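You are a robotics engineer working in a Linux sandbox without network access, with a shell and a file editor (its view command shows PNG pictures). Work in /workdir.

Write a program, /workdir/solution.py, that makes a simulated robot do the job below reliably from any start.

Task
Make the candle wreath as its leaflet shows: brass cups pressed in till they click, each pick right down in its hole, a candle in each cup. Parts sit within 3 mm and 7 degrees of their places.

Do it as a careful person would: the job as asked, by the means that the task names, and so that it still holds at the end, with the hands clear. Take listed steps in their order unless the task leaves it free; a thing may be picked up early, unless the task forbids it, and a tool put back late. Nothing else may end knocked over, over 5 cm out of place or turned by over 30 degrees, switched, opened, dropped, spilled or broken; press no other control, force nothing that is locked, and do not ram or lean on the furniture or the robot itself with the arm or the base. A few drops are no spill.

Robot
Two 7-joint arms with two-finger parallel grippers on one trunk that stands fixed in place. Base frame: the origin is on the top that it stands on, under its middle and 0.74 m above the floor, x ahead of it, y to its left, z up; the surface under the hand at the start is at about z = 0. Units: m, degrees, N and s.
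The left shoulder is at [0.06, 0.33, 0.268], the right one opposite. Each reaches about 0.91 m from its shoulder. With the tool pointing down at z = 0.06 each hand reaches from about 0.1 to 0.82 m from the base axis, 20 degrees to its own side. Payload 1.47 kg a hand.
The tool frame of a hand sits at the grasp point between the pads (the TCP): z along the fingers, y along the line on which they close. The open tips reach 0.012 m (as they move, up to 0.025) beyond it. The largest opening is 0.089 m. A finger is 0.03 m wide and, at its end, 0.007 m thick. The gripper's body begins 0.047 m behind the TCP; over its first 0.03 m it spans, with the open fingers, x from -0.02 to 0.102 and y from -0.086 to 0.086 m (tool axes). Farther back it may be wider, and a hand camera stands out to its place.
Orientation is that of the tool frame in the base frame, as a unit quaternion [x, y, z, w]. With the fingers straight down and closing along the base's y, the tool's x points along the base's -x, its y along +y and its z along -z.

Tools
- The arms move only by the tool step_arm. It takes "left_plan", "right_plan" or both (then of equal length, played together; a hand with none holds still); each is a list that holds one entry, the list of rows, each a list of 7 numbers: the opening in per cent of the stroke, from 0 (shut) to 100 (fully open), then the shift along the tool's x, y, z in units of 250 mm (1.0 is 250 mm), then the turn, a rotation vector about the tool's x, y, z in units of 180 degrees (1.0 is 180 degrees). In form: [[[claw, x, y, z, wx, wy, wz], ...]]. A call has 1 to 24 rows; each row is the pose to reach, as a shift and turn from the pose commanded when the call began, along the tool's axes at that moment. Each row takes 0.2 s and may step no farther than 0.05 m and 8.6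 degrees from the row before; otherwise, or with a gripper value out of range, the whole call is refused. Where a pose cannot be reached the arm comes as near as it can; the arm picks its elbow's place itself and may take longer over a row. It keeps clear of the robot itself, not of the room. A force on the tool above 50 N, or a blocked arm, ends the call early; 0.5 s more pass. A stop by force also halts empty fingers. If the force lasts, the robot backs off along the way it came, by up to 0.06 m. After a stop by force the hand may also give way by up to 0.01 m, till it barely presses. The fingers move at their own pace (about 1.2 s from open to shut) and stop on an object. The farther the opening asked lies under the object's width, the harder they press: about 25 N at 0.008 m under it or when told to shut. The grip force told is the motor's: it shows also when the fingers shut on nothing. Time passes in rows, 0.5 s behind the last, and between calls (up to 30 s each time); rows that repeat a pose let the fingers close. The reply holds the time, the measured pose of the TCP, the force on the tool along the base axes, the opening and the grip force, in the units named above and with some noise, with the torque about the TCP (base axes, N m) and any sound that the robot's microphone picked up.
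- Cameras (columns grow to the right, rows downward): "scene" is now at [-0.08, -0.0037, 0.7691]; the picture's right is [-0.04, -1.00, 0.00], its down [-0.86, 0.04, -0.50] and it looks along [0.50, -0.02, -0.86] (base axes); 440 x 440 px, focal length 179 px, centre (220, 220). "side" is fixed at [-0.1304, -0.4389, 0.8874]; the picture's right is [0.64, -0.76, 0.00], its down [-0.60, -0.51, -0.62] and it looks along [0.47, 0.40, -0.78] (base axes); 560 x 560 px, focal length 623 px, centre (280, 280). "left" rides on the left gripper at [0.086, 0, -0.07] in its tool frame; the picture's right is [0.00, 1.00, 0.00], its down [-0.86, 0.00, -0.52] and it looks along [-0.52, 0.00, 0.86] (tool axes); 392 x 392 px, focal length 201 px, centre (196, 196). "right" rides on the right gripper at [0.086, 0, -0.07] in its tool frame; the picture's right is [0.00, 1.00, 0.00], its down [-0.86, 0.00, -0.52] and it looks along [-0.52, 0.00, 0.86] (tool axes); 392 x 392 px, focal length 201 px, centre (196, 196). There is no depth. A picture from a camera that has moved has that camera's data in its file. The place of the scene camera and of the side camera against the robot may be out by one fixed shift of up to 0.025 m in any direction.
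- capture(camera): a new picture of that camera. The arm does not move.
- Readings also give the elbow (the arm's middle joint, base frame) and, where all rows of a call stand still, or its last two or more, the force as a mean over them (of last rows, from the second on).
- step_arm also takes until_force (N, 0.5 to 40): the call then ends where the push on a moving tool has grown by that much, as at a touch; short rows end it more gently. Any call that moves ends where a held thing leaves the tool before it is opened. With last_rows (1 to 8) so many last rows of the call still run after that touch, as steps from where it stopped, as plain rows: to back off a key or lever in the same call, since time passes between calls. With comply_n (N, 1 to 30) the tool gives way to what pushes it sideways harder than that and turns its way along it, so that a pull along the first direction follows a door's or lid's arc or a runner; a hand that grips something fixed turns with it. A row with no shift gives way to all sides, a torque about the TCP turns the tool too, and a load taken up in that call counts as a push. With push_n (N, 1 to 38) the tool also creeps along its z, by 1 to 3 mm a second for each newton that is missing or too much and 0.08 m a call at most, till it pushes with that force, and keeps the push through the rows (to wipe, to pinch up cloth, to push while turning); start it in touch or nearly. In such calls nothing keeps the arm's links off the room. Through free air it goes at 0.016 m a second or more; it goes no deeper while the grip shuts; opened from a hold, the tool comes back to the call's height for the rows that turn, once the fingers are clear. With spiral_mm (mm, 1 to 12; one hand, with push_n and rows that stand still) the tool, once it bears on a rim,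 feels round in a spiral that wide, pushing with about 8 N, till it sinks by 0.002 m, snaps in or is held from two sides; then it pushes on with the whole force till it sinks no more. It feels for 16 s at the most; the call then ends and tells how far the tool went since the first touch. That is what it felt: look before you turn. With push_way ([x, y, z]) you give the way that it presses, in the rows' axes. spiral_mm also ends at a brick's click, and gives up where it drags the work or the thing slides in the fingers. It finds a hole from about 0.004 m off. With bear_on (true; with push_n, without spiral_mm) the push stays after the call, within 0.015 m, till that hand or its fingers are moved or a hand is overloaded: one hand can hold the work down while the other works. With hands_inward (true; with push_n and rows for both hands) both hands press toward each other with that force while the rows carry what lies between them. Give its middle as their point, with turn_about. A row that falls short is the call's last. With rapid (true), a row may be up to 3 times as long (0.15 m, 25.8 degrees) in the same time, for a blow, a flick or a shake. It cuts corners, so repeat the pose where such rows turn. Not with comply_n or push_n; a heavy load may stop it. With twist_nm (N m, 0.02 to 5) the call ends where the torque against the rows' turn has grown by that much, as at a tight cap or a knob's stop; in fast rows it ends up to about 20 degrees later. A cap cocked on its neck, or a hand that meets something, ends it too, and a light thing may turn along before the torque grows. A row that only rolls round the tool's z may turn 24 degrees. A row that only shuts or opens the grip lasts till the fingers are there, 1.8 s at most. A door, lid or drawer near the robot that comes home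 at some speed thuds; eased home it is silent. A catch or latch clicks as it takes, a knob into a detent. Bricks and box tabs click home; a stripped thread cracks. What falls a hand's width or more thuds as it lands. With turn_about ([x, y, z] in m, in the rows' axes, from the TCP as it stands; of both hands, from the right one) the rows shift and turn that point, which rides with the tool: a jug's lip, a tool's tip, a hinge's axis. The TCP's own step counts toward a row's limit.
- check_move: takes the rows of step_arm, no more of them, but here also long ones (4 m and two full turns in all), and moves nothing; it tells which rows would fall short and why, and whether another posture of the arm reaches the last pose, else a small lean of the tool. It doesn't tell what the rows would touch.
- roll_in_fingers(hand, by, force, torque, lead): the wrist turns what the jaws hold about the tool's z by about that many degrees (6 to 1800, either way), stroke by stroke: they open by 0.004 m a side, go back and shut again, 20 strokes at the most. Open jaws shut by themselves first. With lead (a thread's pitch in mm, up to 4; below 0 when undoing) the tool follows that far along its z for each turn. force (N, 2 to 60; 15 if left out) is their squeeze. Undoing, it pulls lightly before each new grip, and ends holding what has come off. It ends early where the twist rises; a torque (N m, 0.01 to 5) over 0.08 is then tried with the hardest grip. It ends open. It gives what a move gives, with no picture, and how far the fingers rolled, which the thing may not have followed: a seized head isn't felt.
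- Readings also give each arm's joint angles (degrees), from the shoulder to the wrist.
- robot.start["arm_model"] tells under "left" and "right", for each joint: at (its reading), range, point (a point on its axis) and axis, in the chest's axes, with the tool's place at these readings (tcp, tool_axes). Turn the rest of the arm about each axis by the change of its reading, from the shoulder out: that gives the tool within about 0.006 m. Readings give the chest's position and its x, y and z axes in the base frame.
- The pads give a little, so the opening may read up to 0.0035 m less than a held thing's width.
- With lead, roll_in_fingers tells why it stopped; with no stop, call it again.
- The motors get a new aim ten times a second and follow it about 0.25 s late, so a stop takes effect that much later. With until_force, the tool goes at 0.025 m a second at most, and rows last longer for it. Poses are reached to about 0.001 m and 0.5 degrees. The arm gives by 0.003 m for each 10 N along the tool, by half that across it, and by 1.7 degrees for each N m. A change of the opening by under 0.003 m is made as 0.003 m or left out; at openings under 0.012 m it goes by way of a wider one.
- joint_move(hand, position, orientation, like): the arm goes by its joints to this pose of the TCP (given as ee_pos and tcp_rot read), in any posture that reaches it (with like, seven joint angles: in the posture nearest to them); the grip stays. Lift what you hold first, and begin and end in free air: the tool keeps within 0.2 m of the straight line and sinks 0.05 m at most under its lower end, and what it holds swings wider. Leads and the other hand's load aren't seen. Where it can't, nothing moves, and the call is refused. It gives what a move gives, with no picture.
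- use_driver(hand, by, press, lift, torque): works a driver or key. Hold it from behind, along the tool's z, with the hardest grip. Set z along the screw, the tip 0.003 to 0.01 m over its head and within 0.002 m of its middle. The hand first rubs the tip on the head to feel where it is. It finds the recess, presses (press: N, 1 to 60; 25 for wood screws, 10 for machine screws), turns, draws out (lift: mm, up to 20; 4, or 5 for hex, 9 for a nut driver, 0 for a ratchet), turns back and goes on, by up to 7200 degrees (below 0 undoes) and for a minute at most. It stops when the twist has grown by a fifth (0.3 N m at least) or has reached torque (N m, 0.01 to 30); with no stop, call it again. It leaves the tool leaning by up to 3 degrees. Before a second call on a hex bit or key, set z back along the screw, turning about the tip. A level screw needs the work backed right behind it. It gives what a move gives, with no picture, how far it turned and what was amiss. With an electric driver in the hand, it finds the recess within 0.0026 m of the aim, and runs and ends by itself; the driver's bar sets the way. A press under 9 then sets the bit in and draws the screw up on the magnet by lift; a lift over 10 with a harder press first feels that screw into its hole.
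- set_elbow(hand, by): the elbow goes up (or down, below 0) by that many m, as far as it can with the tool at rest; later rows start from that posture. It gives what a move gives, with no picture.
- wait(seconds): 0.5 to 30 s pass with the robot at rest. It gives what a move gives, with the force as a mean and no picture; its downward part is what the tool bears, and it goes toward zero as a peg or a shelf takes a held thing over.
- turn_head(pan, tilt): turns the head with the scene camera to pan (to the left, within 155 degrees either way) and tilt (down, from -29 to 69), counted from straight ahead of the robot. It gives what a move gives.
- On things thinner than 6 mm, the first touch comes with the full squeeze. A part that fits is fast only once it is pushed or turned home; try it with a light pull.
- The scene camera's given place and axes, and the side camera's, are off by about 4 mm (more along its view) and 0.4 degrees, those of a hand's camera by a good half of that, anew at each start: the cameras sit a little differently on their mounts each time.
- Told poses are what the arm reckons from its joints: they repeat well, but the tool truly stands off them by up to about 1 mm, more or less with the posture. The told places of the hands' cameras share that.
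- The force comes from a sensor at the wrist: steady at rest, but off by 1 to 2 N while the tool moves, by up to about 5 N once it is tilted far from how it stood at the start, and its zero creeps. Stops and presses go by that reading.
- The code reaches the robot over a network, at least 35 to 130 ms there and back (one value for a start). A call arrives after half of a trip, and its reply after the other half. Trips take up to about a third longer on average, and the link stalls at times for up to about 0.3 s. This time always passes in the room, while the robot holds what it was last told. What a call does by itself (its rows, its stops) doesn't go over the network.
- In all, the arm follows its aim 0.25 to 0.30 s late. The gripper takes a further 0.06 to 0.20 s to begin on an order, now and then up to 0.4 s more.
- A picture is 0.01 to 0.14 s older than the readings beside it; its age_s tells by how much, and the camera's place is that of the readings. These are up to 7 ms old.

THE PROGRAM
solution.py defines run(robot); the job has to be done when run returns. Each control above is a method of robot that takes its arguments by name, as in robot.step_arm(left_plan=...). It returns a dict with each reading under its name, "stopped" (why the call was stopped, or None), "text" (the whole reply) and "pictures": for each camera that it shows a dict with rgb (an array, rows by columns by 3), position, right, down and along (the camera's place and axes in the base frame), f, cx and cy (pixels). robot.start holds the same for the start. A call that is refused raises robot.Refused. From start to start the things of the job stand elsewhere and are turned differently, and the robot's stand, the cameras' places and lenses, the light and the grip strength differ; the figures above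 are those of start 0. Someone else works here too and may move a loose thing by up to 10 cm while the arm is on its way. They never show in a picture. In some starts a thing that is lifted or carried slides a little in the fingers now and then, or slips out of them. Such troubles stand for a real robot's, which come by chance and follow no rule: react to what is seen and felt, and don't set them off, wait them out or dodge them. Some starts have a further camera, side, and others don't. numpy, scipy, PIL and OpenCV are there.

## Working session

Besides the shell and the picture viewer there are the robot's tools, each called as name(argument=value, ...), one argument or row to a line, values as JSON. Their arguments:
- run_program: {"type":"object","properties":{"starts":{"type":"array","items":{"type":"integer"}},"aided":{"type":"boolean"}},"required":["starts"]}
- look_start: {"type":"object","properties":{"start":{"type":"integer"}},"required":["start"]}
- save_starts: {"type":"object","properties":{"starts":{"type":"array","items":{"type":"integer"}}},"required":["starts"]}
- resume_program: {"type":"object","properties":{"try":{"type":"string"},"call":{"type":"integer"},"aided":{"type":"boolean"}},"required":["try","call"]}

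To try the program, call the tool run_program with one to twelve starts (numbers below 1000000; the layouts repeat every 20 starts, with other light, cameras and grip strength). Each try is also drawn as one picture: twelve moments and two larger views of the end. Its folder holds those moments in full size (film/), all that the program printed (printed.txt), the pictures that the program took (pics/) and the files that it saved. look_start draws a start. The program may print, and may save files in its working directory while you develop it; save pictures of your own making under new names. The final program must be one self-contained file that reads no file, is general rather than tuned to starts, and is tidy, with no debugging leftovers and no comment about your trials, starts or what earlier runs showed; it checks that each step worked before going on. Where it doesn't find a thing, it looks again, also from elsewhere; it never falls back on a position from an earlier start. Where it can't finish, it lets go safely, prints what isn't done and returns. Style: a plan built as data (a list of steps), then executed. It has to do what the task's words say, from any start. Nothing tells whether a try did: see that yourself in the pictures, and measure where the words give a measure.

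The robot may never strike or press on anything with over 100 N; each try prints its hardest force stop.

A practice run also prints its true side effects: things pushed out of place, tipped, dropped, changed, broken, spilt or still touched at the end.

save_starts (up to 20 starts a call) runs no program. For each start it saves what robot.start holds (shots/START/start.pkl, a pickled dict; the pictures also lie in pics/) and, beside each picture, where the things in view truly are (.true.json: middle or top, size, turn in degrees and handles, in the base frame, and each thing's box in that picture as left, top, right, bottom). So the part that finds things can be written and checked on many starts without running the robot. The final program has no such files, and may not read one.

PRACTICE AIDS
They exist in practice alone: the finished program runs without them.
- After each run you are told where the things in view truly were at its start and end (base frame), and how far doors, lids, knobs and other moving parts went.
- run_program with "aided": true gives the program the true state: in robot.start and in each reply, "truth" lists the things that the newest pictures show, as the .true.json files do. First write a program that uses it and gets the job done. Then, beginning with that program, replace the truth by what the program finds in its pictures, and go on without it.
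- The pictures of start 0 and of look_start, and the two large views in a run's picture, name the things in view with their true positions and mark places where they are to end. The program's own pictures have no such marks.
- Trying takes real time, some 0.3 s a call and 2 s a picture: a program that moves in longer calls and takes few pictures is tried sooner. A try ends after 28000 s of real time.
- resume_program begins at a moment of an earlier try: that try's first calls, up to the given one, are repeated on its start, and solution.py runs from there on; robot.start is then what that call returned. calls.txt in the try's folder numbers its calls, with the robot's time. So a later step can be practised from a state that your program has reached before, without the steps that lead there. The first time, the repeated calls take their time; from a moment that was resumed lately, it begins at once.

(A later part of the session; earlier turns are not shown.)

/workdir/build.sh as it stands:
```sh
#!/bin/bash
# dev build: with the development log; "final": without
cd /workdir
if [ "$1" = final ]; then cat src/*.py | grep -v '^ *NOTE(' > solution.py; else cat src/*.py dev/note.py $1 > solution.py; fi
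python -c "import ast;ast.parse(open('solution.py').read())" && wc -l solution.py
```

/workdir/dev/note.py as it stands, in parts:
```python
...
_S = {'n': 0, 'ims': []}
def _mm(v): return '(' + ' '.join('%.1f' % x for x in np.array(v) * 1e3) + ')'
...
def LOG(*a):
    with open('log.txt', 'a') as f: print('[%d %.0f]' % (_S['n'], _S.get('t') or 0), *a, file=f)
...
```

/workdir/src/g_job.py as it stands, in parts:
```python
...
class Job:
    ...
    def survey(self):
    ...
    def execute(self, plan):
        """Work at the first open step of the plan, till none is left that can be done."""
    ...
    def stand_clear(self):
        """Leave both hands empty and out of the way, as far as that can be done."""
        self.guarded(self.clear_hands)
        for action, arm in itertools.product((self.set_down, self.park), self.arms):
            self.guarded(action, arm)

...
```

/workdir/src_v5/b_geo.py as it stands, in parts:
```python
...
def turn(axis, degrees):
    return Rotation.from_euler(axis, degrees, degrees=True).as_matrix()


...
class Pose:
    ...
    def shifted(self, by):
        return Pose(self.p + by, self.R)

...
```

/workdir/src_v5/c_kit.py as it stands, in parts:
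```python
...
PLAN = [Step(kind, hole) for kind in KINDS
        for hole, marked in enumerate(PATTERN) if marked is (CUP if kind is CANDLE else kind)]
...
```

```bash
cd /workdir; cat dev/ex10.py dev/ex11.py; cat > dev/ex13.py <<'EOF'
# harness: aim beside the hole on purpose, so that the part has to be pecked in
_S['quiet']=True
_line_up=Job.line_up
def _off(self,arm,step):
    tool=_line_up(self,arm,step); rng=_S['rng']; seen=_S.setdefault('seen',set())
    if step not in seen:
        seen.add(step); d=turn('z',rng.uniform(0,360))@(rng.uniform(0.003,0.007),0,0); LOG('OFFSET',_mm(d)); tool=tool.shifted(d)
    return tool
Job.line_up=_off
def _run(robot):
    job=Job(robot); _S['job']=job; job.survey()
    _S['rng']=np.random.default_rng(int(robot.start['left_ee_pos'][0]*1e4+robot.start['right_ee_pos'][1]*1e6)%2**31)
    job.execute([PLAN[n] for n in (0,1,2,3,4,12,16)]); LOG('end',len(job.done)); job.stand_clear()
EOF
./build.sh dev/ex13.py
```

```text
# harness: let parts fall at random places of their way; force shallow grasps; spoil the hold
_S['keep']=True; _S['drops']={}; _S['quiet']=True
_travel=Job.travel
def _rng(self): return _S.setdefault('rng',np.random.default_rng(int(self.robot.start['left_ee_pos'][0]*1e4+self.robot.start['right_ee_pos'][1]*1e6)%2**31+SEED))
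def _drop(self,arm,goal):
    rng=_rng(self); part=arm.part; key=_S.get('step')
    if part and key not in _S['drops'] and norm((goal.p-arm.tool.p)[:2])>0.06:
        _S['drops'][key]=rng.random()<PDROP[part.kind.name.split()[0]]
        if _S['drops'][key]:
            route=self.planner.route(arm,goal); qs=[arm.joints]+[q for _,q in route]
            n=int(np.argmax([norm(b-a) for a,b in zip(qs,qs[1:])]))
            for pose,q in route[:n]: arm.jump(pose,q)
            f=np.clip(rng.uniform(-0.1,1.05),0,1); q=qs[n]+f*(qs[n+1]-qs[n]); arm.jump(arm.chain(q)[0],q)
            LOG('DROP',part.kind.name,'f %.2f'%f,_mm(self.scene.bench.into(part.centre)))
            arm.part=None; part.state='fallen'; arm.set_jaws(arm.width+0.008); arm.set_jaws(0)
            raise Setback('dropped on purpose')
    _travel(self,arm,goal)
Job.travel=_drop
_g2l=Planner.grasp_to_lay
def _shallow(self,arm,part):
    rng=_rng(_S['job']); k=part.kind; old=k.grips
    if rng.random()<PSHALLOW:
        k.grips=[Grip(g.height,g.width,g.depths[-1-int(rng.random()<0.3):][:1]) for g in old[:1]]
        g=next(self.grasps(arm,part,False),None); k.grips=old
        if g and self.laying(arm,part,g.tool.inverse()@part.pose,g.width): LOG('SHALLOW'); return g
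    return _g2l(self,arm,part)
Planner.grasp_to_lay=_shallow
_line_up=Job.line_up
def _spoil(self,arm,step):
    rng=_rng(self); tool=_line_up(self,arm,step)
    if rng.random()<PSPOIL:
        d=turn('z',rng.uniform(0,360))@(rng.uniform(0.003,0.007),0,0); LOG('SPOIL',_mm(d)); tool=tool.shifted(d)
    return tool
Job.line_up=_spoil

_attempt=Job.attempt
def _push(self,step):
    rng=_rng(self); when=_S.setdefault('when',[int(rng.integers(0,5)),int(rng.integers(5,16))])
    if PLAN.index(step) in when and not self.in_work and not any(p.state in('loose','unsure') and abs(self.scene.bench.into(p.centre)[1])<0.19 for p in self.scene.parts):
        when.remove(PLAN.index(step)); ring=self.scene.ring; off=self.scene.bench.into(ring.p)
        way=rng.choice([180,135,225,90,270]) if norm(off)<0.012 else np.degrees(np.arctan2(-off[1],-off[0]))
        far=rng.uniform(0.018,0.035) if norm(off)<0.012 else norm(off)
        arm=self.arm_for(self.scene.bench.out((0,0.1,0))); W=turn('z',way); side=rng.uniform(-0.035,0.035); edge=np.sqrt(0.085**2-(abs(side)+0.007)**2)-0.015
        for flip in (0,180):
            P=Pose(ring.p+W@(edge-0.012,side,0.022+fingertip(0)),turn('z',way+flip)@DOWN)
            if arm.solve(P) is not None and arm.solve(P.shifted(UP*0.1)) is not None and arm.solve(P.shifted(W@(0.05,0,0))) is not None:
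                arm.set_jaws(0); self.travel(arm,P.shifted(UP*0.1)); arm.line(P,force=8); arm.line(P.shifted(W@(0.012+far,0,0)),0.003,force=15)
                arm.line(arm.aim.shifted(W@(-0.012,0,0))); arm.line(arm.aim.shifted(UP*0.1)); arm.set_jaws(0.05); LOG('PUSH way %.0f far %.0f'%(way,far*1e3)); break
    _attempt(self,step)
Job.attempt=_push
SEED=2; PSHALLOW=0.0; PSPOIL=0.05; PDROP=dict(brass=0.2,boxwood=0.15,eucalyptus=0.15,sunflower=0.4,pompom=0.3,candle=0.25); TRIES=8
_S['until']=4; _S['keep']=True; _S['quiet']=True
1611 solution.py
```

run_program(
  starts=[27,21,22,24,31,33],
  aided=true,
)

```text
start 27: the program ran to its end; ended at 621 s after 323 calls; force stops 0; side effects: none; picture: runs/021_start27/film.png
truly, at the start (base frame, m): red candle middle [0.485, -0.245, 0.055], turned -90.0 degrees; boxwood pick middle [0.275, -0.245, 0.045], turned -90.0 degrees; sunflower pick middle [0.415, -0.175, 0.039], turned -90.0 degrees; eucalyptus pick middle [0.345, -0.245, 0.045], turned -90.0 degrees; red candle middle [0.485, -0.175, 0.055], turned -90.0 degrees; boxwood pick middle [0.275, -0.175, 0.045], turned -90.0 degrees; check pompom pick middle [0.415, -0.245, 0.045], turned -90.0 degrees; eucalyptus pick middle [0.345, -0.175, 0.045], turned -90.0 degrees; red candle middle [0.485, 0.315, 0.055], turned -90.0 degrees; boxwood pick middle [0.275, 0.315, 0.045], turned -90.0 degrees; sunflower pick middle [0.415, 0.245, 0.039], turned -90.0 degrees; eucalyptus pick middle [0.345, 0.315, 0.045], turned -90.0 degrees; red candle middle [0.485, 0.245, 0.055], turned -90.0 degrees; boxwood pick middle [0.275, 0.245, 0.045], turned -90.0 degrees; check pompom pick middle [0.415, 0.315, 0.045], turned -90.0 degrees; eucalyptus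 pick middle [0.345, 0.245, 0.045], turned -90.0 degrees
truly, at the end (base frame, m): red candle middle [0.485, -0.245, 0.055], turned -90.0 degrees; boxwood pick middle [0.275, -0.245, 0.045], turned -90.0 degrees; sunflower pick middle [0.49, 0.036, 0.043], turned -90.0 degrees; eucalyptus pick middle [0.345, -0.245, 0.045], turned -90.0 degrees; red candle middle [0.485, -0.175, 0.055], turned -90.0 degrees; boxwood pick middle [0.275, -0.175, 0.045], turned -90.0 degrees; check pompom pick middle [0.415, -0.245, 0.045], turned -90.0 degrees; eucalyptus pick middle [0.345, -0.175, 0.045], turned -90.0 degrees; red candle middle [0.485, 0.315, 0.055], turned -90.0 degrees; boxwood pick middle [0.275, 0.315, 0.045], turned -90.0 degrees; sunflower pick middle [0.415, 0.245, 0.039], turned -90.0 degrees; eucalyptus pick middle [0.345, 0.315, 0.045], turned -90.0 degrees; red candle middle [0.458, 0.114, 0.085], turned -89.0 degrees; boxwood pick middle [0.422, 0.139, 0.049], turned -88.0 degrees; check pompom pick middle [0.415, 0.315, 0.045], turned -90.0 degrees; eucalyptus pick middle [0.345, 0.245, 0.045], turned -90.0 degrees

start 21: the program ran to its end; ended at 833 s after 426 calls; force stops 0; side effects: none; picture: runs/021_start21/film.png
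truly, at the start (base frame, m): red candle middle [0.485, -0.245, 0.055], turned -90.0 degrees; boxwood pick middle [0.275, -0.245, 0.045], turned -90.0 degrees; sunflower pick middle [0.45, -0.132, 0.021], turned 129.0 degrees; eucalyptus pick middle [0.345, -0.245, 0.045], turned -90.0 degrees; red candle middle [0.485, -0.175, 0.055], turned -90.0 degrees; boxwood pick middle [0.275, -0.175, 0.045], turned -90.0 degrees; check pompom pick middle [0.415, -0.245, 0.045], turned -90.0 degrees; eucalyptus pick middle [0.345, -0.175, 0.045], turned -90.0 degrees; red candle middle [0.485, 0.315, 0.055], turned -90.0 degrees; boxwood pick middle [0.275, 0.315, 0.045], turned -90.0 degrees; sunflower pick middle [0.415, 0.245, 0.039], turned -90.0 degrees; eucalyptus pick middle [0.345, 0.315, 0.045], turned -90.0 degrees; red candle middle [0.485, 0.245, 0.055], turned -90.0 degrees; boxwood pick middle [0.275, 0.245, 0.045], turned -90.0 degrees; check pompom pick middle [0.415, 0.315, 0.045], turned -90.0 degrees; eucalyptus pick middle [0.345, 0.245, 0.045], turned -90.0 degrees
truly, at the end (base frame, m): red candle middle [0.485, -0.245, 0.055], turned -90.0 degrees; boxwood pick middle [0.275, -0.245, 0.045], turned -90.0 degrees; sunflower pick middle [0.356, -0.452, 0.012], turned 114.0 degrees; eucalyptus pick middle [0.345, -0.245, 0.045], turned -90.0 degrees; red candle middle [0.485, -0.175, 0.055], turned -90.0 degrees; boxwood pick middle [0.275, -0.175, 0.045], turned -90.0 degrees; check pompom pick middle [0.415, -0.245, 0.045], turned -90.0 degrees; eucalyptus pick middle [0.345, -0.175, 0.045], turned -90.0 degrees; red candle middle [0.485, 0.315, 0.055], turned -90.0 degrees; boxwood pick middle [0.275, 0.315, 0.045], turned -90.0 degrees;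 sunflower pick middle [0.49, 0.036, 0.043], turned -90.0 degrees; eucalyptus pick middle [0.345, 0.315, 0.045], turned -90.0 degrees; red candle middle [0.458, 0.115, 0.085], turned -90.0 degrees; boxwood pick middle [0.421, 0.138, 0.049], turned -98.0 degrees; check pompom pick middle [0.415, 0.315, 0.045], turned -90.0 degrees; eucalyptus pick middle [0.345, 0.245, 0.045], turned -90.0 degrees

start 22: the program ran to its end; ended at 810 s after 420 calls; force stops 0; side effects: none; picture: runs/021_start22/film.png
truly, at the start (base frame, m): red candle middle [0.485, -0.245, 0.055], turned -90.0 degrees; boxwood pick middle [0.275, -0.245, 0.045], turned -90.0 degrees; sunflower pick middle [0.415, -0.175, 0.039], turned -90.0 degrees; eucalyptus pick middle [0.345, -0.245, 0.045], turned -90.0 degrees; red candle middle [0.485, -0.175, 0.055], turned -90.0 degrees; boxwood pick middle [0.275, -0.175, 0.045], turned -90.0 degrees; check pompom pick middle [0.415, -0.245, 0.045], turned -90.0 degrees; eucalyptus pick middle [0.345, -0.175, 0.045], turned -90.0 degrees; red candle middle [0.485, 0.315, 0.055], turned -90.0 degrees; boxwood pick middle [0.275, 0.315, 0.045], turned -90.0 degrees; sunflower pick middle [0.415, 0.245, 0.039], turned -90.0 degrees; eucalyptus pick middle [0.345, 0.315, 0.045], turned -90.0 degrees; red candle middle [0.485, 0.245, 0.055], turned -90.0 degrees; boxwood pick middle [0.275, 0.245, 0.045], turned -90.0 degrees; check pompom pick middle [0.415, 0.315, 0.045], turned -90.0 degrees; eucalyptus pick middle [0.345, 0.245, 0.045], turned -90.0 degrees
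truly, at the end (base frame, m): red candle middle [0.485, -0.245, 0.055], turned -90.0 degrees; boxwood pick middle [0.275, -0.245, 0.045], turned -90.0 degrees; sunflower pick middle [0.415, -0.175, 0.039], turned -90.0 degrees; eucalyptus pick middle [0.345, -0.245, 0.045], turned -90.0 degrees; red candle middle [0.485, -0.175, 0.055], turned -90.0 degrees; boxwood pick middle [0.275, -0.175, 0.045], turned -90.0 degrees; check pompom pick middle [0.415, -0.245, 0.045], turned -90.0 degrees; eucalyptus pick middle [0.345, -0.175, 0.045], turned -90.0 degrees; red candle middle [0.485, 0.315, 0.055], turned -90.0 degrees; boxwood pick middle [0.275, 0.315, 0.045], turned -90.0 degrees; sunflower pick middle [0.49, 0.036, 0.043], turned -90.0 degrees; eucalyptus pick middle [0.345, 0.315, 0.045], turned -90.0 degrees; red candle middle [0.457, 0.114, 0.085], turned -91.0 degrees; boxwood pick middle [0.421, 0.138, 0.049], turned -88.0 degrees; check pompom pick middle [0.415, 0.315, 0.045], turned -90.0 degrees; eucalyptus pick middle [0.345, 0.245, 0.045], turned -90.0 degrees

start 24: the program ran to its end; ended at 813 s after 424 calls; force stops 0; side effects: none; picture: runs/021_start24/film.png
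truly, at the start (base frame, m): red candle middle [0.485, -0.245, 0.055], turned -90.0 degrees; boxwood pick middle [0.275, -0.245, 0.045], turned -90.0 degrees; sunflower pick middle [0.415, -0.175, 0.039], turned -90.0 degrees; eucalyptus pick middle [0.345, -0.245, 0.045], turned -90.0 degrees; red candle middle [0.485, -0.175, 0.055], turned -90.0 degrees; boxwood pick middle [0.275, -0.175, 0.045], turned -90.0 degrees; check pompom pick middle [0.415, -0.245, 0.045], turned -90.0 degrees; eucalyptus pick middle [0.345, -0.175, 0.045], turned -90.0 degrees; red candle middle [0.485, 0.315, 0.055], turned -90.0 degrees; boxwood pick middle [0.275, 0.315, 0.045], turned -90.0 degrees; sunflower pick middle [0.415, 0.245, 0.039], turned -90.0 degrees; eucalyptus pick middle [0.345, 0.315, 0.045], turned -90.0 degrees; red candle middle [0.485, 0.245, 0.055], turned -90.0 degrees; boxwood pick middle [0.275, 0.245, 0.045], turned -90.0 degrees; check pompom pick middle [0.415, 0.315, 0.045], turned -90.0 degrees; eucalyptus pick middle [0.345, 0.245, 0.045], turned -90.0 degrees
truly, at the end (base frame, m): red candle middle [0.485, -0.245, 0.055], turned -90.0 degrees; boxwood pick middle [0.275, -0.245, 0.045], turned -90.0 degrees; sunflower pick middle [0.415, -0.175, 0.039], turned -90.0 degrees; eucalyptus pick middle [0.345, -0.245, 0.045], turned -90.0 degrees; red candle middle [0.485, -0.175, 0.055], turned -90.0 degrees; boxwood pick middle [0.275, -0.175, 0.045], turned -90.0 degrees; check pompom pick middle [0.415, -0.245, 0.045], turned -90.0 degrees; eucalyptus pick middle [0.345, -0.175, 0.045], turned -90.0 degrees; red candle middle [0.485, 0.315, 0.055], turned -90.0 degrees; boxwood pick middle [0.275, 0.315, 0.045], turned -90.0 degrees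; sunflower pick middle [0.491, 0.036, 0.043], turned -89.0 degrees; eucalyptus pick middle [0.345, 0.315, 0.045], turned -90.0 degrees; red candle middle [0.458, 0.115, 0.085], turned -90.0 degrees; boxwood pick middle [0.423, 0.138, 0.049], turned -98.0 degrees; check pompom pick middle [0.415, 0.315, 0.045], turned -90.0 degrees; eucalyptus pick middle [0.345, 0.245, 0.045], turned -90.0 degrees

start 31: the program ran to its end; ended at 705 s after 366 calls; force stops 0; side effects: none; picture: runs/021_start31/film.png
truly, at the start (base frame, m): red candle middle [0.435, -0.195, 0.055], turned -90.0 degrees; boxwood pick middle [0.225, -0.195, 0.045], turned -90.0 degrees; sunflower pick middle [0.365, -0.125, 0.039], turned -90.0 degrees; eucalyptus pick middle [0.295, -0.195, 0.045], turned -90.0 degrees; red candle middle [0.435, -0.125, 0.055], turned -90.0 degrees; boxwood pick middle [0.225, -0.125, 0.045], turned -90.0 degrees; check pompom pick middle [0.365, -0.195, 0.045], turned -90.0 degrees; eucalyptus pick middle [0.295, -0.125, 0.045], turned -90.0 degrees; red candle middle [0.435, 0.365, 0.055], turned -90.0 degrees; boxwood pick middle [0.225, 0.365, 0.045], turned -90.0 degrees; sunflower pick middle [0.365, 0.295, 0.039], turned -90.0 degrees; eucalyptus pick middle [0.295, 0.365, 0.045], turned -90.0 degrees; red candle middle [0.435, 0.295, 0.055], turned -90.0 degrees; boxwood pick middle [0.225, 0.295, 0.045], turned -90.0 degrees; check pompom pick middle [0.365, 0.365, 0.045], turned -90.0 degrees; eucalyptus pick middle [0.295, 0.295, 0.045], turned -90.0 degrees
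truly, at the end (base frame, m): red candle middle [0.435, -0.195, 0.055], turned -90.0 degrees; boxwood pick middle [0.225, -0.195, 0.045], turned -90.0 degrees; sunflower pick middle [0.365, -0.125, 0.039], turned -90.0 degrees; eucalyptus pick middle [0.295, -0.195, 0.045], turned -90.0 degrees; red candle middle [0.435, -0.125, 0.055], turned -90.0 degrees; boxwood pick middle [0.225, -0.125, 0.045], turned -90.0 degrees; check pompom pick middle [0.365, -0.195, 0.045], turned -90.0 degrees; eucalyptus pick middle [0.295, -0.125, 0.045], turned -90.0 degrees; red candle middle [0.435, 0.365, 0.055], turned -90.0 degrees; boxwood pick middle [0.225, 0.365, 0.045], turned -90.0 degrees; sunflower pick middle [0.44, 0.085, 0.043], turned -89.0 degrees; eucalyptus pick middle [0.295, 0.365, 0.045], turned -90.0 degrees; red candle middle [0.407, 0.164, 0.085], turned -90.0 degrees; boxwood pick middle [0.372, 0.188, 0.049], turned -97.0 degrees; check pompom pick middle [0.365, 0.365, 0.045], turned -90.0 degrees; eucalyptus pick middle [0.295, 0.295, 0.045], turned -90.0 degrees

start 33: the program ran to its end; ended at 780 s after 408 calls; force stops 0; side effects: none; picture: runs/021_start33/film.png
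truly, at the start (base frame, m): red candle middle [0.485, -0.245, 0.055], turned -90.0 degrees; boxwood pick middle [0.275, -0.245, 0.045], turned -90.0 degrees; sunflower pick middle [0.415, -0.175, 0.039], turned -90.0 degrees; eucalyptus pick middle [0.345, -0.245, 0.045], turned -90.0 degrees; red candle middle [0.485, -0.175, 0.055], turned -90.0 degrees; boxwood pick middle [0.275, -0.175, 0.045], turned -90.0 degrees; check pompom pick middle [0.415, -0.245, 0.045], turned -90.0 degrees; eucalyptus pick middle [0.345, -0.175, 0.045], turned -90.0 degrees; red candle middle [0.485, 0.315, 0.055], turned -90.0 degrees; boxwood pick middle [0.275, 0.315, 0.045], turned -90.0 degrees; sunflower pick middle [0.415, 0.245, 0.039], turned -90.0 degrees; eucalyptus pick middle [0.345, 0.315, 0.045], turned -90.0 degrees; red candle middle [0.485, 0.245, 0.055], turned -90.0 degrees; boxwood pick middle [0.275, 0.245, 0.045], turned -90.0 degrees; check pompom pick middle [0.415, 0.315, 0.045], turned -90.0 degrees; eucalyptus pick middle [0.345, 0.245, 0.045], turned -90.0 degrees
truly, at the end (base frame, m): red candle middle [0.485, -0.245, 0.055], turned -90.0 degrees; boxwood pick middle [0.275, -0.245, 0.045], turned -90.0 degrees; sunflower pick middle [0.49, 0.034, 0.043], turned -90.0 degrees; eucalyptus pick middle [0.345, -0.245, 0.045], turned -90.0 degrees; red candle middle [0.485, -0.175, 0.055], turned -90.0 degrees; boxwood pick middle [0.275, -0.175, 0.045], turned -90.0 degrees; check pompom pick middle [0.415, -0.245, 0.045], turned -90.0 degrees; eucalyptus pick middle [0.345, -0.175, 0.045], turned -90.0 degrees; red candle middle [0.485, 0.315, 0.055], turned -90.0 degrees; boxwood pick middle [0.275, 0.315, 0.045], turned -90.0 degrees; sunflower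 pick middle [0.415, 0.245, 0.039], turned -90.0 degrees; eucalyptus pick middle [0.345, 0.315, 0.045], turned -90.0 degrees; red candle middle [0.459, 0.112, 0.085], turned -90.0 degrees; boxwood pick middle [0.424, 0.137, 0.049], turned -97.0 degrees; check pompom pick middle [0.415, 0.315, 0.045], turned -90.0 degrees; eucalyptus pick middle [0.345, 0.245, 0.045], turned -90.0 degrees
```

```bash
cd /workdir; python dev/t56.py 021 | cut -c1-170; grep -h "PRINT\|EXCEPTION\| end " runs/021_*/log.txt; for f in runs/021_*/log.txt; do echo $f; grep -h -A1 "lay (" $f | grep -v '^--' | sed 's/TRUE-est.*//; s/\[[0-9 ]*\] //g; s/ F .*//' | paste - - | cut -c1-150; done
```

```text
02121 loo l o288 skew 6 lean 40 depth 10.3 moved (0.2 0.1 2.0) tilt 0.4 0.98 0.83 T1 W2 (0.4 0.1 11.1) P1 (1.9 -0.8 -1.7) 
02121 loo l o288 skew 0 lean 46 depth 10.3 moved (-0.1 0.1 2.9) tilt 0.0 0.98 0.77 T1 W1 (0.4 -0.3 10.6) P1 (1.3 -3.7 -3.4) 
02121 loo r o288 skew 42 lean 6 depth 7.2 moved (0.2 -0.2 0.3) tilt 0.5 0.91 0.16 T2 W2 (0.1 -0.3 12.6) P2 (-2.0 -4.8 -0.2) NOSNAP
02121 loo r o288 skew 30 lean 17 depth 9.1 moved (-1.9 0.2 -1.1) tilt 1.2 0.96 0.86 T1 W0 (0.7 0.1 1.4) P1 (1.0 -0.9 -0.5) 
02121 loo r o288 skew 30 lean 23 depth 3.7 moved (0.1 0.1 0.3) tilt 0.8 0.97 0.62 T7 W8 (0.6 -0.3 11.1) P1 (0.7 -2.1 -1.2) 
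02122 loo l o287 skew 0 lean 3 depth 10.1 moved (-0.4 -0.1 0.1) tilt 0.1 0.96 0.83 T5 W5 (0.9 -0.1 13.6) P1 (1.6 3.3 -1.0) 
02122 loo l o292 skew 6 lean 52 depth 9.9 moved (0.2 -0.2 2.3) tilt 0.4 0.98 0.85 T19 W19 (0.1 -0.7 11.8) P0  NOSNAP
02122 loo l o292 skew 0 lean 45 depth 10.0 moved (-0.1 -0.2 2.2) tilt 0.2 0.98 0.84 T1 W0 (0.1 0.7 1.3) P1 (-0.3 0.2 -2.5) 
02122 loo r o287 skew 0 lean 1 depth 9.8 moved (-0.3 0.4 0.8) tilt 0.1 0.95 0.83 T7 W7 (0.2 -0.1 11.9) P1 (1.1 -3.6 -2.0) 
02122 loo r o292 skew 6 lean 41 depth 9.9 moved (0.0 0.2 -0.1) tilt 0.5 0.98 0.84 T10 W12 (0.5 0.8 11.7) P1 (-6.4 3.3 -0.9) 
02124 loo l o293 skew 0 lean 3 depth 9.9 moved (-0.4 -0.0 0.2) tilt 0.3 0.96 0.76 T18 W19 (0.6 -0.1 13.1) P0  NOSNAP
02124 loo l o289 skew 6 lean 42 depth 8.0 moved (0.2 -0.3 1.5) tilt 0.2 0.97 0.81 T1 W0 (0.5 -0.8 1.3) P1 (0.1 -1.3 -3.2) 
02124 loo l o293 skew 6 lean 39 depth 10.1 moved (-0.4 -0.2 -1.1) tilt 0.6 0.96 0.82 T1 W2 (-0.3 -0.5 11.8) P1 (-1.2 0.0 1.2) 
02124 loo r o289 skew 24 lean 23 depth 5.8 moved (-1.2 -0.2 -0.5) tilt 0.1 0.97 0.86 T13 W13 (0.4 0.2 11.9) P0  NOSNAP
02124 loo r o289 skew 0 lean 2 depth 9.8 moved (-0.1 -0.1 0.8) tilt 0.3 0.98 0.72 T1 W0 (0.4 0.9 1.9) P1 (-0.5 1.2 -1.8) 
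02124 loo r o289 skew 0 lean 46 depth 10.2 moved (-0.1 -0.2 0.5) tilt 0.2 0.98 0.76 T1 W2 (-0.0 -1.1 11.9) P1 (-0.8 -2.0 -1.2) 
02127 loo l o287 skew 0 lean 47 depth 10.4 moved (-0.1 -0.2 2.3) tilt 0.6 0.98 0.84 T2 W1 (0.1 -0.2 11.8) P1 (-1.8 -2.1 -2.3) 
02127 loo l o287 skew 6 lean 41 depth 10.0 moved (0.2 0.1 1.8) tilt 0.3 0.98 0.83 T7 W7 (-0.0 0.1 10.8) P1 (2.1 -5.4 -1.7) 
02127 loo r o29 skew 0 lean 1 depth 9.8 moved (-0.3 0.1 0.2) tilt 0.2 0.97 0.83 T5 W5 (0.1 0.7 12.5) P1 (1.6 4.0 -0.5) 
02127 loo r o29 skew 24 lean 23 depth 5.9 moved (0.4 0.0 0.8) tilt 0.1 0.99 0.21 T5 W6 (0.2 0.5 11.9) P1 (5.3 3.8 -0.2) 
02131 loo l o292 skew 6 lean 54 depth 8.0 moved (0.2 -0.0 2.6) tilt 0.5 0.97 0.86 T6 W5 (0.1 -0.0 11.3) P1 (3.9 2.3 -4.9) 
02131 loo l o287 skew 6 lean 40 depth 10.2 moved (-0.2 -0.3 0.9) tilt 0.6 0.97 0.83 T1 W1 (0.8 -0.3 8.7) P1 (0.9 -0.4 -1.1) 
02131 loo r o287 skew 24 lean 23 depth 9.2 moved (0.5 -0.4 0.2) tilt 0.2 0.94 0.83 T8 W9 (-0.1 0.3 12.4) P0  NOSNAP
02131 loo r o287 skew 0 lean 2 depth 9.8 moved (-0.3 -0.1 0.1) tilt 0.2 0.97 0.73 T1 W0 (-0.0 0.7 0.9) P1 (-0.4 1.2 -1.7) 
02131 loo r o287 skew 6 lean 40 depth 9.9 moved (-0.2 -0.1 -1.3) tilt 0.6 0.98 0.79 T6 W7 (0.5 0.7 12.6) P0  NOSNAP
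02131 loo r o287 skew 0 lean 47 depth 9.4 moved (-0.1 -0.2 -0.4) tilt 0.2 0.99 0.75 T1 W1 (0.1 0.5 8.1) P1 (-0.3 1.4 -1.9) 
02133 loo l o288 skew 0 lean 1 depth 10.1 moved (-0.4 0.1 -0.6) tilt 0.0 0.96 0.74 T2 W2 (0.3 0.3 13.7) P1 (-2.0 -1.9 0.1) 
02133 loo l o288 skew 0 lean 4 depth 10.1 moved (-0.5 -0.0 0.0) tilt 0.3 0.95 0.83 T1 W2 (0.2 -0.2 12.6) P1 (-0.9 -0.0 -0.8) 
02133 loo r o288 skew 42 lean 20 depth 7.6 moved (-1.1 0.1 -1.0) tilt 5.6 0.96 0.87 T1 W3 (1.1 0.2 8.5) P1 (0.3 -2.5 -1.8) 
02133 loo r o291 skew 30 lean 17 depth 9.3 moved (-1.9 -0.2 -1.1) tilt 0.8 0.96 0.86 T16 W18 (-0.2 0.1 12.7) P0  NOSNAP
02133 loo r o291 skew 0 lean 1 depth 10.1 moved (-0.1 0.1 -2.2) tilt 0.2 0.99 0.45 T1 W2 (0.6 0.6 4.4) P1 (0.7 -0.0 1.3) 
[223 436] PRINT Setback: the fingers didn't close on the brass cup.
[255 499] PRINT Setback: the brass cup didn't find its hole.
[425 830] end 7
[182 338] PRINT Setback: the brass cup didn't find its hole.
[419 808] end 7
[145 263] PRINT Setback: the brass cup didn't find its hole.
[278 526] PRINT Setback: the brass cup didn't find its hole.
[423 811] end 7
[322 618] end 7
[178 337] PRINT Setback: the brass cup didn't find its hole.
[245 468] PRINT Setback: the brass cup didn't find its hole.
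[365 703] end 7
[126 234] PRINT Setback: the brass cup left the fingers.
[244 454] PRINT Setback: the brass cup didn't find its hole.
[407 778] end 7
runs/021_start21/log.txt
lay (-29.3 -490.2 9.1) az0 el20.0 off 1.5 lean 10	examine sunflower pick (-33.1 -487.4 6.8) az6 el20.8 0.78 0.88  
lay (-0.1 499.5 12.6) az-90 el44.0 off -0.8 lean 50	examine brass cup (1.0 500.0 10.5) az-99 el43.6 0.88 0.96 
lay (80.1 499.1 11.4) az-90 el43.9 off -2.1 lean 44	examine brass cup (80.7 500.0 10.1) az-92 el43.7 0.87 0.96 
lay (71.9 -485.7 12.1) az-29 el43.8 off -1.4 lean 52	examine brass cup (69.8 -484.5 9.7) az-27 el43.3 0.85 0.96 
lay (-79.5 -481.0 12.0) az-90 el44.3 off -1.4 lean 44	examine brass cup (-79.5 -494.7 21.1) az99 el-26.9 0.79 0.95 
lay (-79.4 -499.7 8.8) az89 el44.0 off -4.6 lean 4	examine brass cup (-83.3 -499.0 10.1) az107 el41.9 0.82 0.93 
runs/021_start22/log.txt
lay (0.0 480.3 13.2) az90 el43.9 off -0.3 lean 41	examine brass cup (1.4 489.0 10.4) az88 el44.9 0.90 0.95 
lay (4.5 -498.3 12.2) az119 el43.9 off -1.2 lean 48	examine brass cup (5.6 -500.8 10.1) az117 el42.8 0.92 0.96 
runs/021_start24/log.txt
lay (5.3 481.6 10.8) az120 el44.0 off -2.7 lean 47	examine brass cup (4.9 482.8 9.4) az114 el45.2 0.84 0.94 
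lay (80.3 499.7 11.8) az-89 el44.1 off -1.7 lean 45	examine brass cup (79.6 501.6 10.1) az-89 el42.2 0.87 0.96 
lay (-0.2 -499.7 13.5) az89 el43.9 off -0.0 lean 22	examine brass cup (-0.8 -480.8 10.6) az95 el43.9 0.91 0.96 
runs/021_start27/log.txt
lay (80.1 499.4 13.4) az-89 el44.0 off -0.1 lean 44	examine brass cup (82.5 503.0 10.8) az-89 el42.5 0.89 0.96 
lay (-8.1 -485.5 11.7) az-30 el44.0 off -1.8 lean 48	examine brass cup (-9.6 -487.4 9.4) az-30 el44.5 0.90 0.96 
runs/021_start31/log.txt
lay (0.3 499.8 12.9) az-89 el43.8 off -0.6 lean 50	examine brass cup (-0.3 501.6 10.2) az-89 el44.3 0.88 0.95 
lay (0.4 -499.5 16.2) az90 el43.9 off 2.7 lean 22	examine brass cup (-2.1 -483.6 10.1) az102 el43.6 0.89 0.96 
lay (0.3 -499.3 9.8) az90 el44.2 off -3.6 lean 40	examine brass cup (0.5 -499.7 10.5) az92 el42.7 0.90 0.96 
runs/021_start33/log.txt
lay (-8.0 -485.7 11.1) az-30 el43.9 off -2.4 lean 55	examine brass cup (-9.0 -487.2 9.7) az-29 el43.7 0.87 0.96 
lay (-8.3 -494.7 17.7) az30 el44.1 off 4.3 lean 15	examine brass cup (0.5 -487.3 11.8) az-174 el89.5 0.95 0.97 
```

```bash
cd /workdir; ./build.sh final; awk 'length>115' solution.py | wc -l; grep -n "NOTE\|_S\[" solution.py; cp solution.py v/final_022.py; rm -rf src_v6; cp -r src src_v6; diff v/final_018.py solution.py; tail -c 200 src/f_plan.py | cat -A | tail -4
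```

```text
1482 solution.py
0
805a806
>         self.unhandy = []  # parts as they lay when they had to be laid anew
906c907,908
<                 cost = skew / 15 if to_seat else ((skew + kind.rests[0] - 90) / 40) ** 2
---
>                 uplift = 0.3 * axes[:, 0] @ axis  # on this side, the camera rises as the part is righted
>                 cost = skew / 15 if to_seat else ((skew + kind.rests[0] - 90) / 40) ** 2 - uplift
977a980,982
>                 if any(old.kind is part.kind and norm(old.centre - lying.centre) < 0.02
>                        and angle_between(old.pose.z, lying.pose.z) < 20 for old in self.unhandy):
>                     continue
996a1002,1003
>         """The best grasp to lay the part down with. One that leaves it pointing down counts for less."""
>         options = [(np.inf, None)]
998,1000c1005,1010
<             if self.laying(arm, part, grasp.tool.inverse() @ part.pose, grasp.width):
<                 return grasp
<         return None
---
>             if any(cost <= grasp.cost for cost, _ in options):
>                 break
>             hold = grasp.tool.inverse() @ part.pose
>             if tool := self.laying(arm, part, hold, grasp.width):
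>                 options.append((grasp.cost + 2 * ((tool @ hold).z[2] < -0.1), grasp))
>         return min(options, key=lambda option: option[0])[1]
1274c1284
<         sinks; else try beside. True once it is in."""
---
>         sinks; else try beside. Gives the number of places it took to get it in, or None."""
1283c1293
<                 return False
---
>                 return None
1291,1292c1301,1302
<             if height() < 0.65 * sink or height() < rims[-1] - 0.65 * sink:
<                 return True
---
>             if height() < max(rims) - 0.6 * sink or len(rims) == 1 and height() < 0.65 * sink:
>                 return len(rims)
1294c1304
<                 return False  # it gives way in the fingers
---
>                 return None  # it gives way in the fingers
1296c1306
<         return False
---
>         return None
1299a1310,1312
>         def loose_cup():
>             return step.kind is CUP and "snap" not in arm.heard
> 
1302,1303c1315
<         if not self.feel_in(arm, tool):
<             raise Setback(f"the {part.kind.name} didn't find its hole")
---
>         pecks = self.feel_in(arm, tool)
1305c1317
<             if "pop" in arm.heard or step.kind is CUP and "snap" not in arm.heard:
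---
>             if pecks and (loose_cup() or "pop" in arm.heard):
1306a1319,1320
>         if not pecks or pecks > 1 and loose_cup():  # pecking may have tipped it in the fingers
>             raise Setback(f"the {part.kind.name} didn't find its hole")
1335a1350
>                 self.planner.unhandy.append(Part(other.kind, other.pose))
                options.append((grasp.cost + 2 * ((tool @ hold).z[2] < -0.1), grasp))$
        return min(options, key=lambda option: option[0])[1]$
$
$
```

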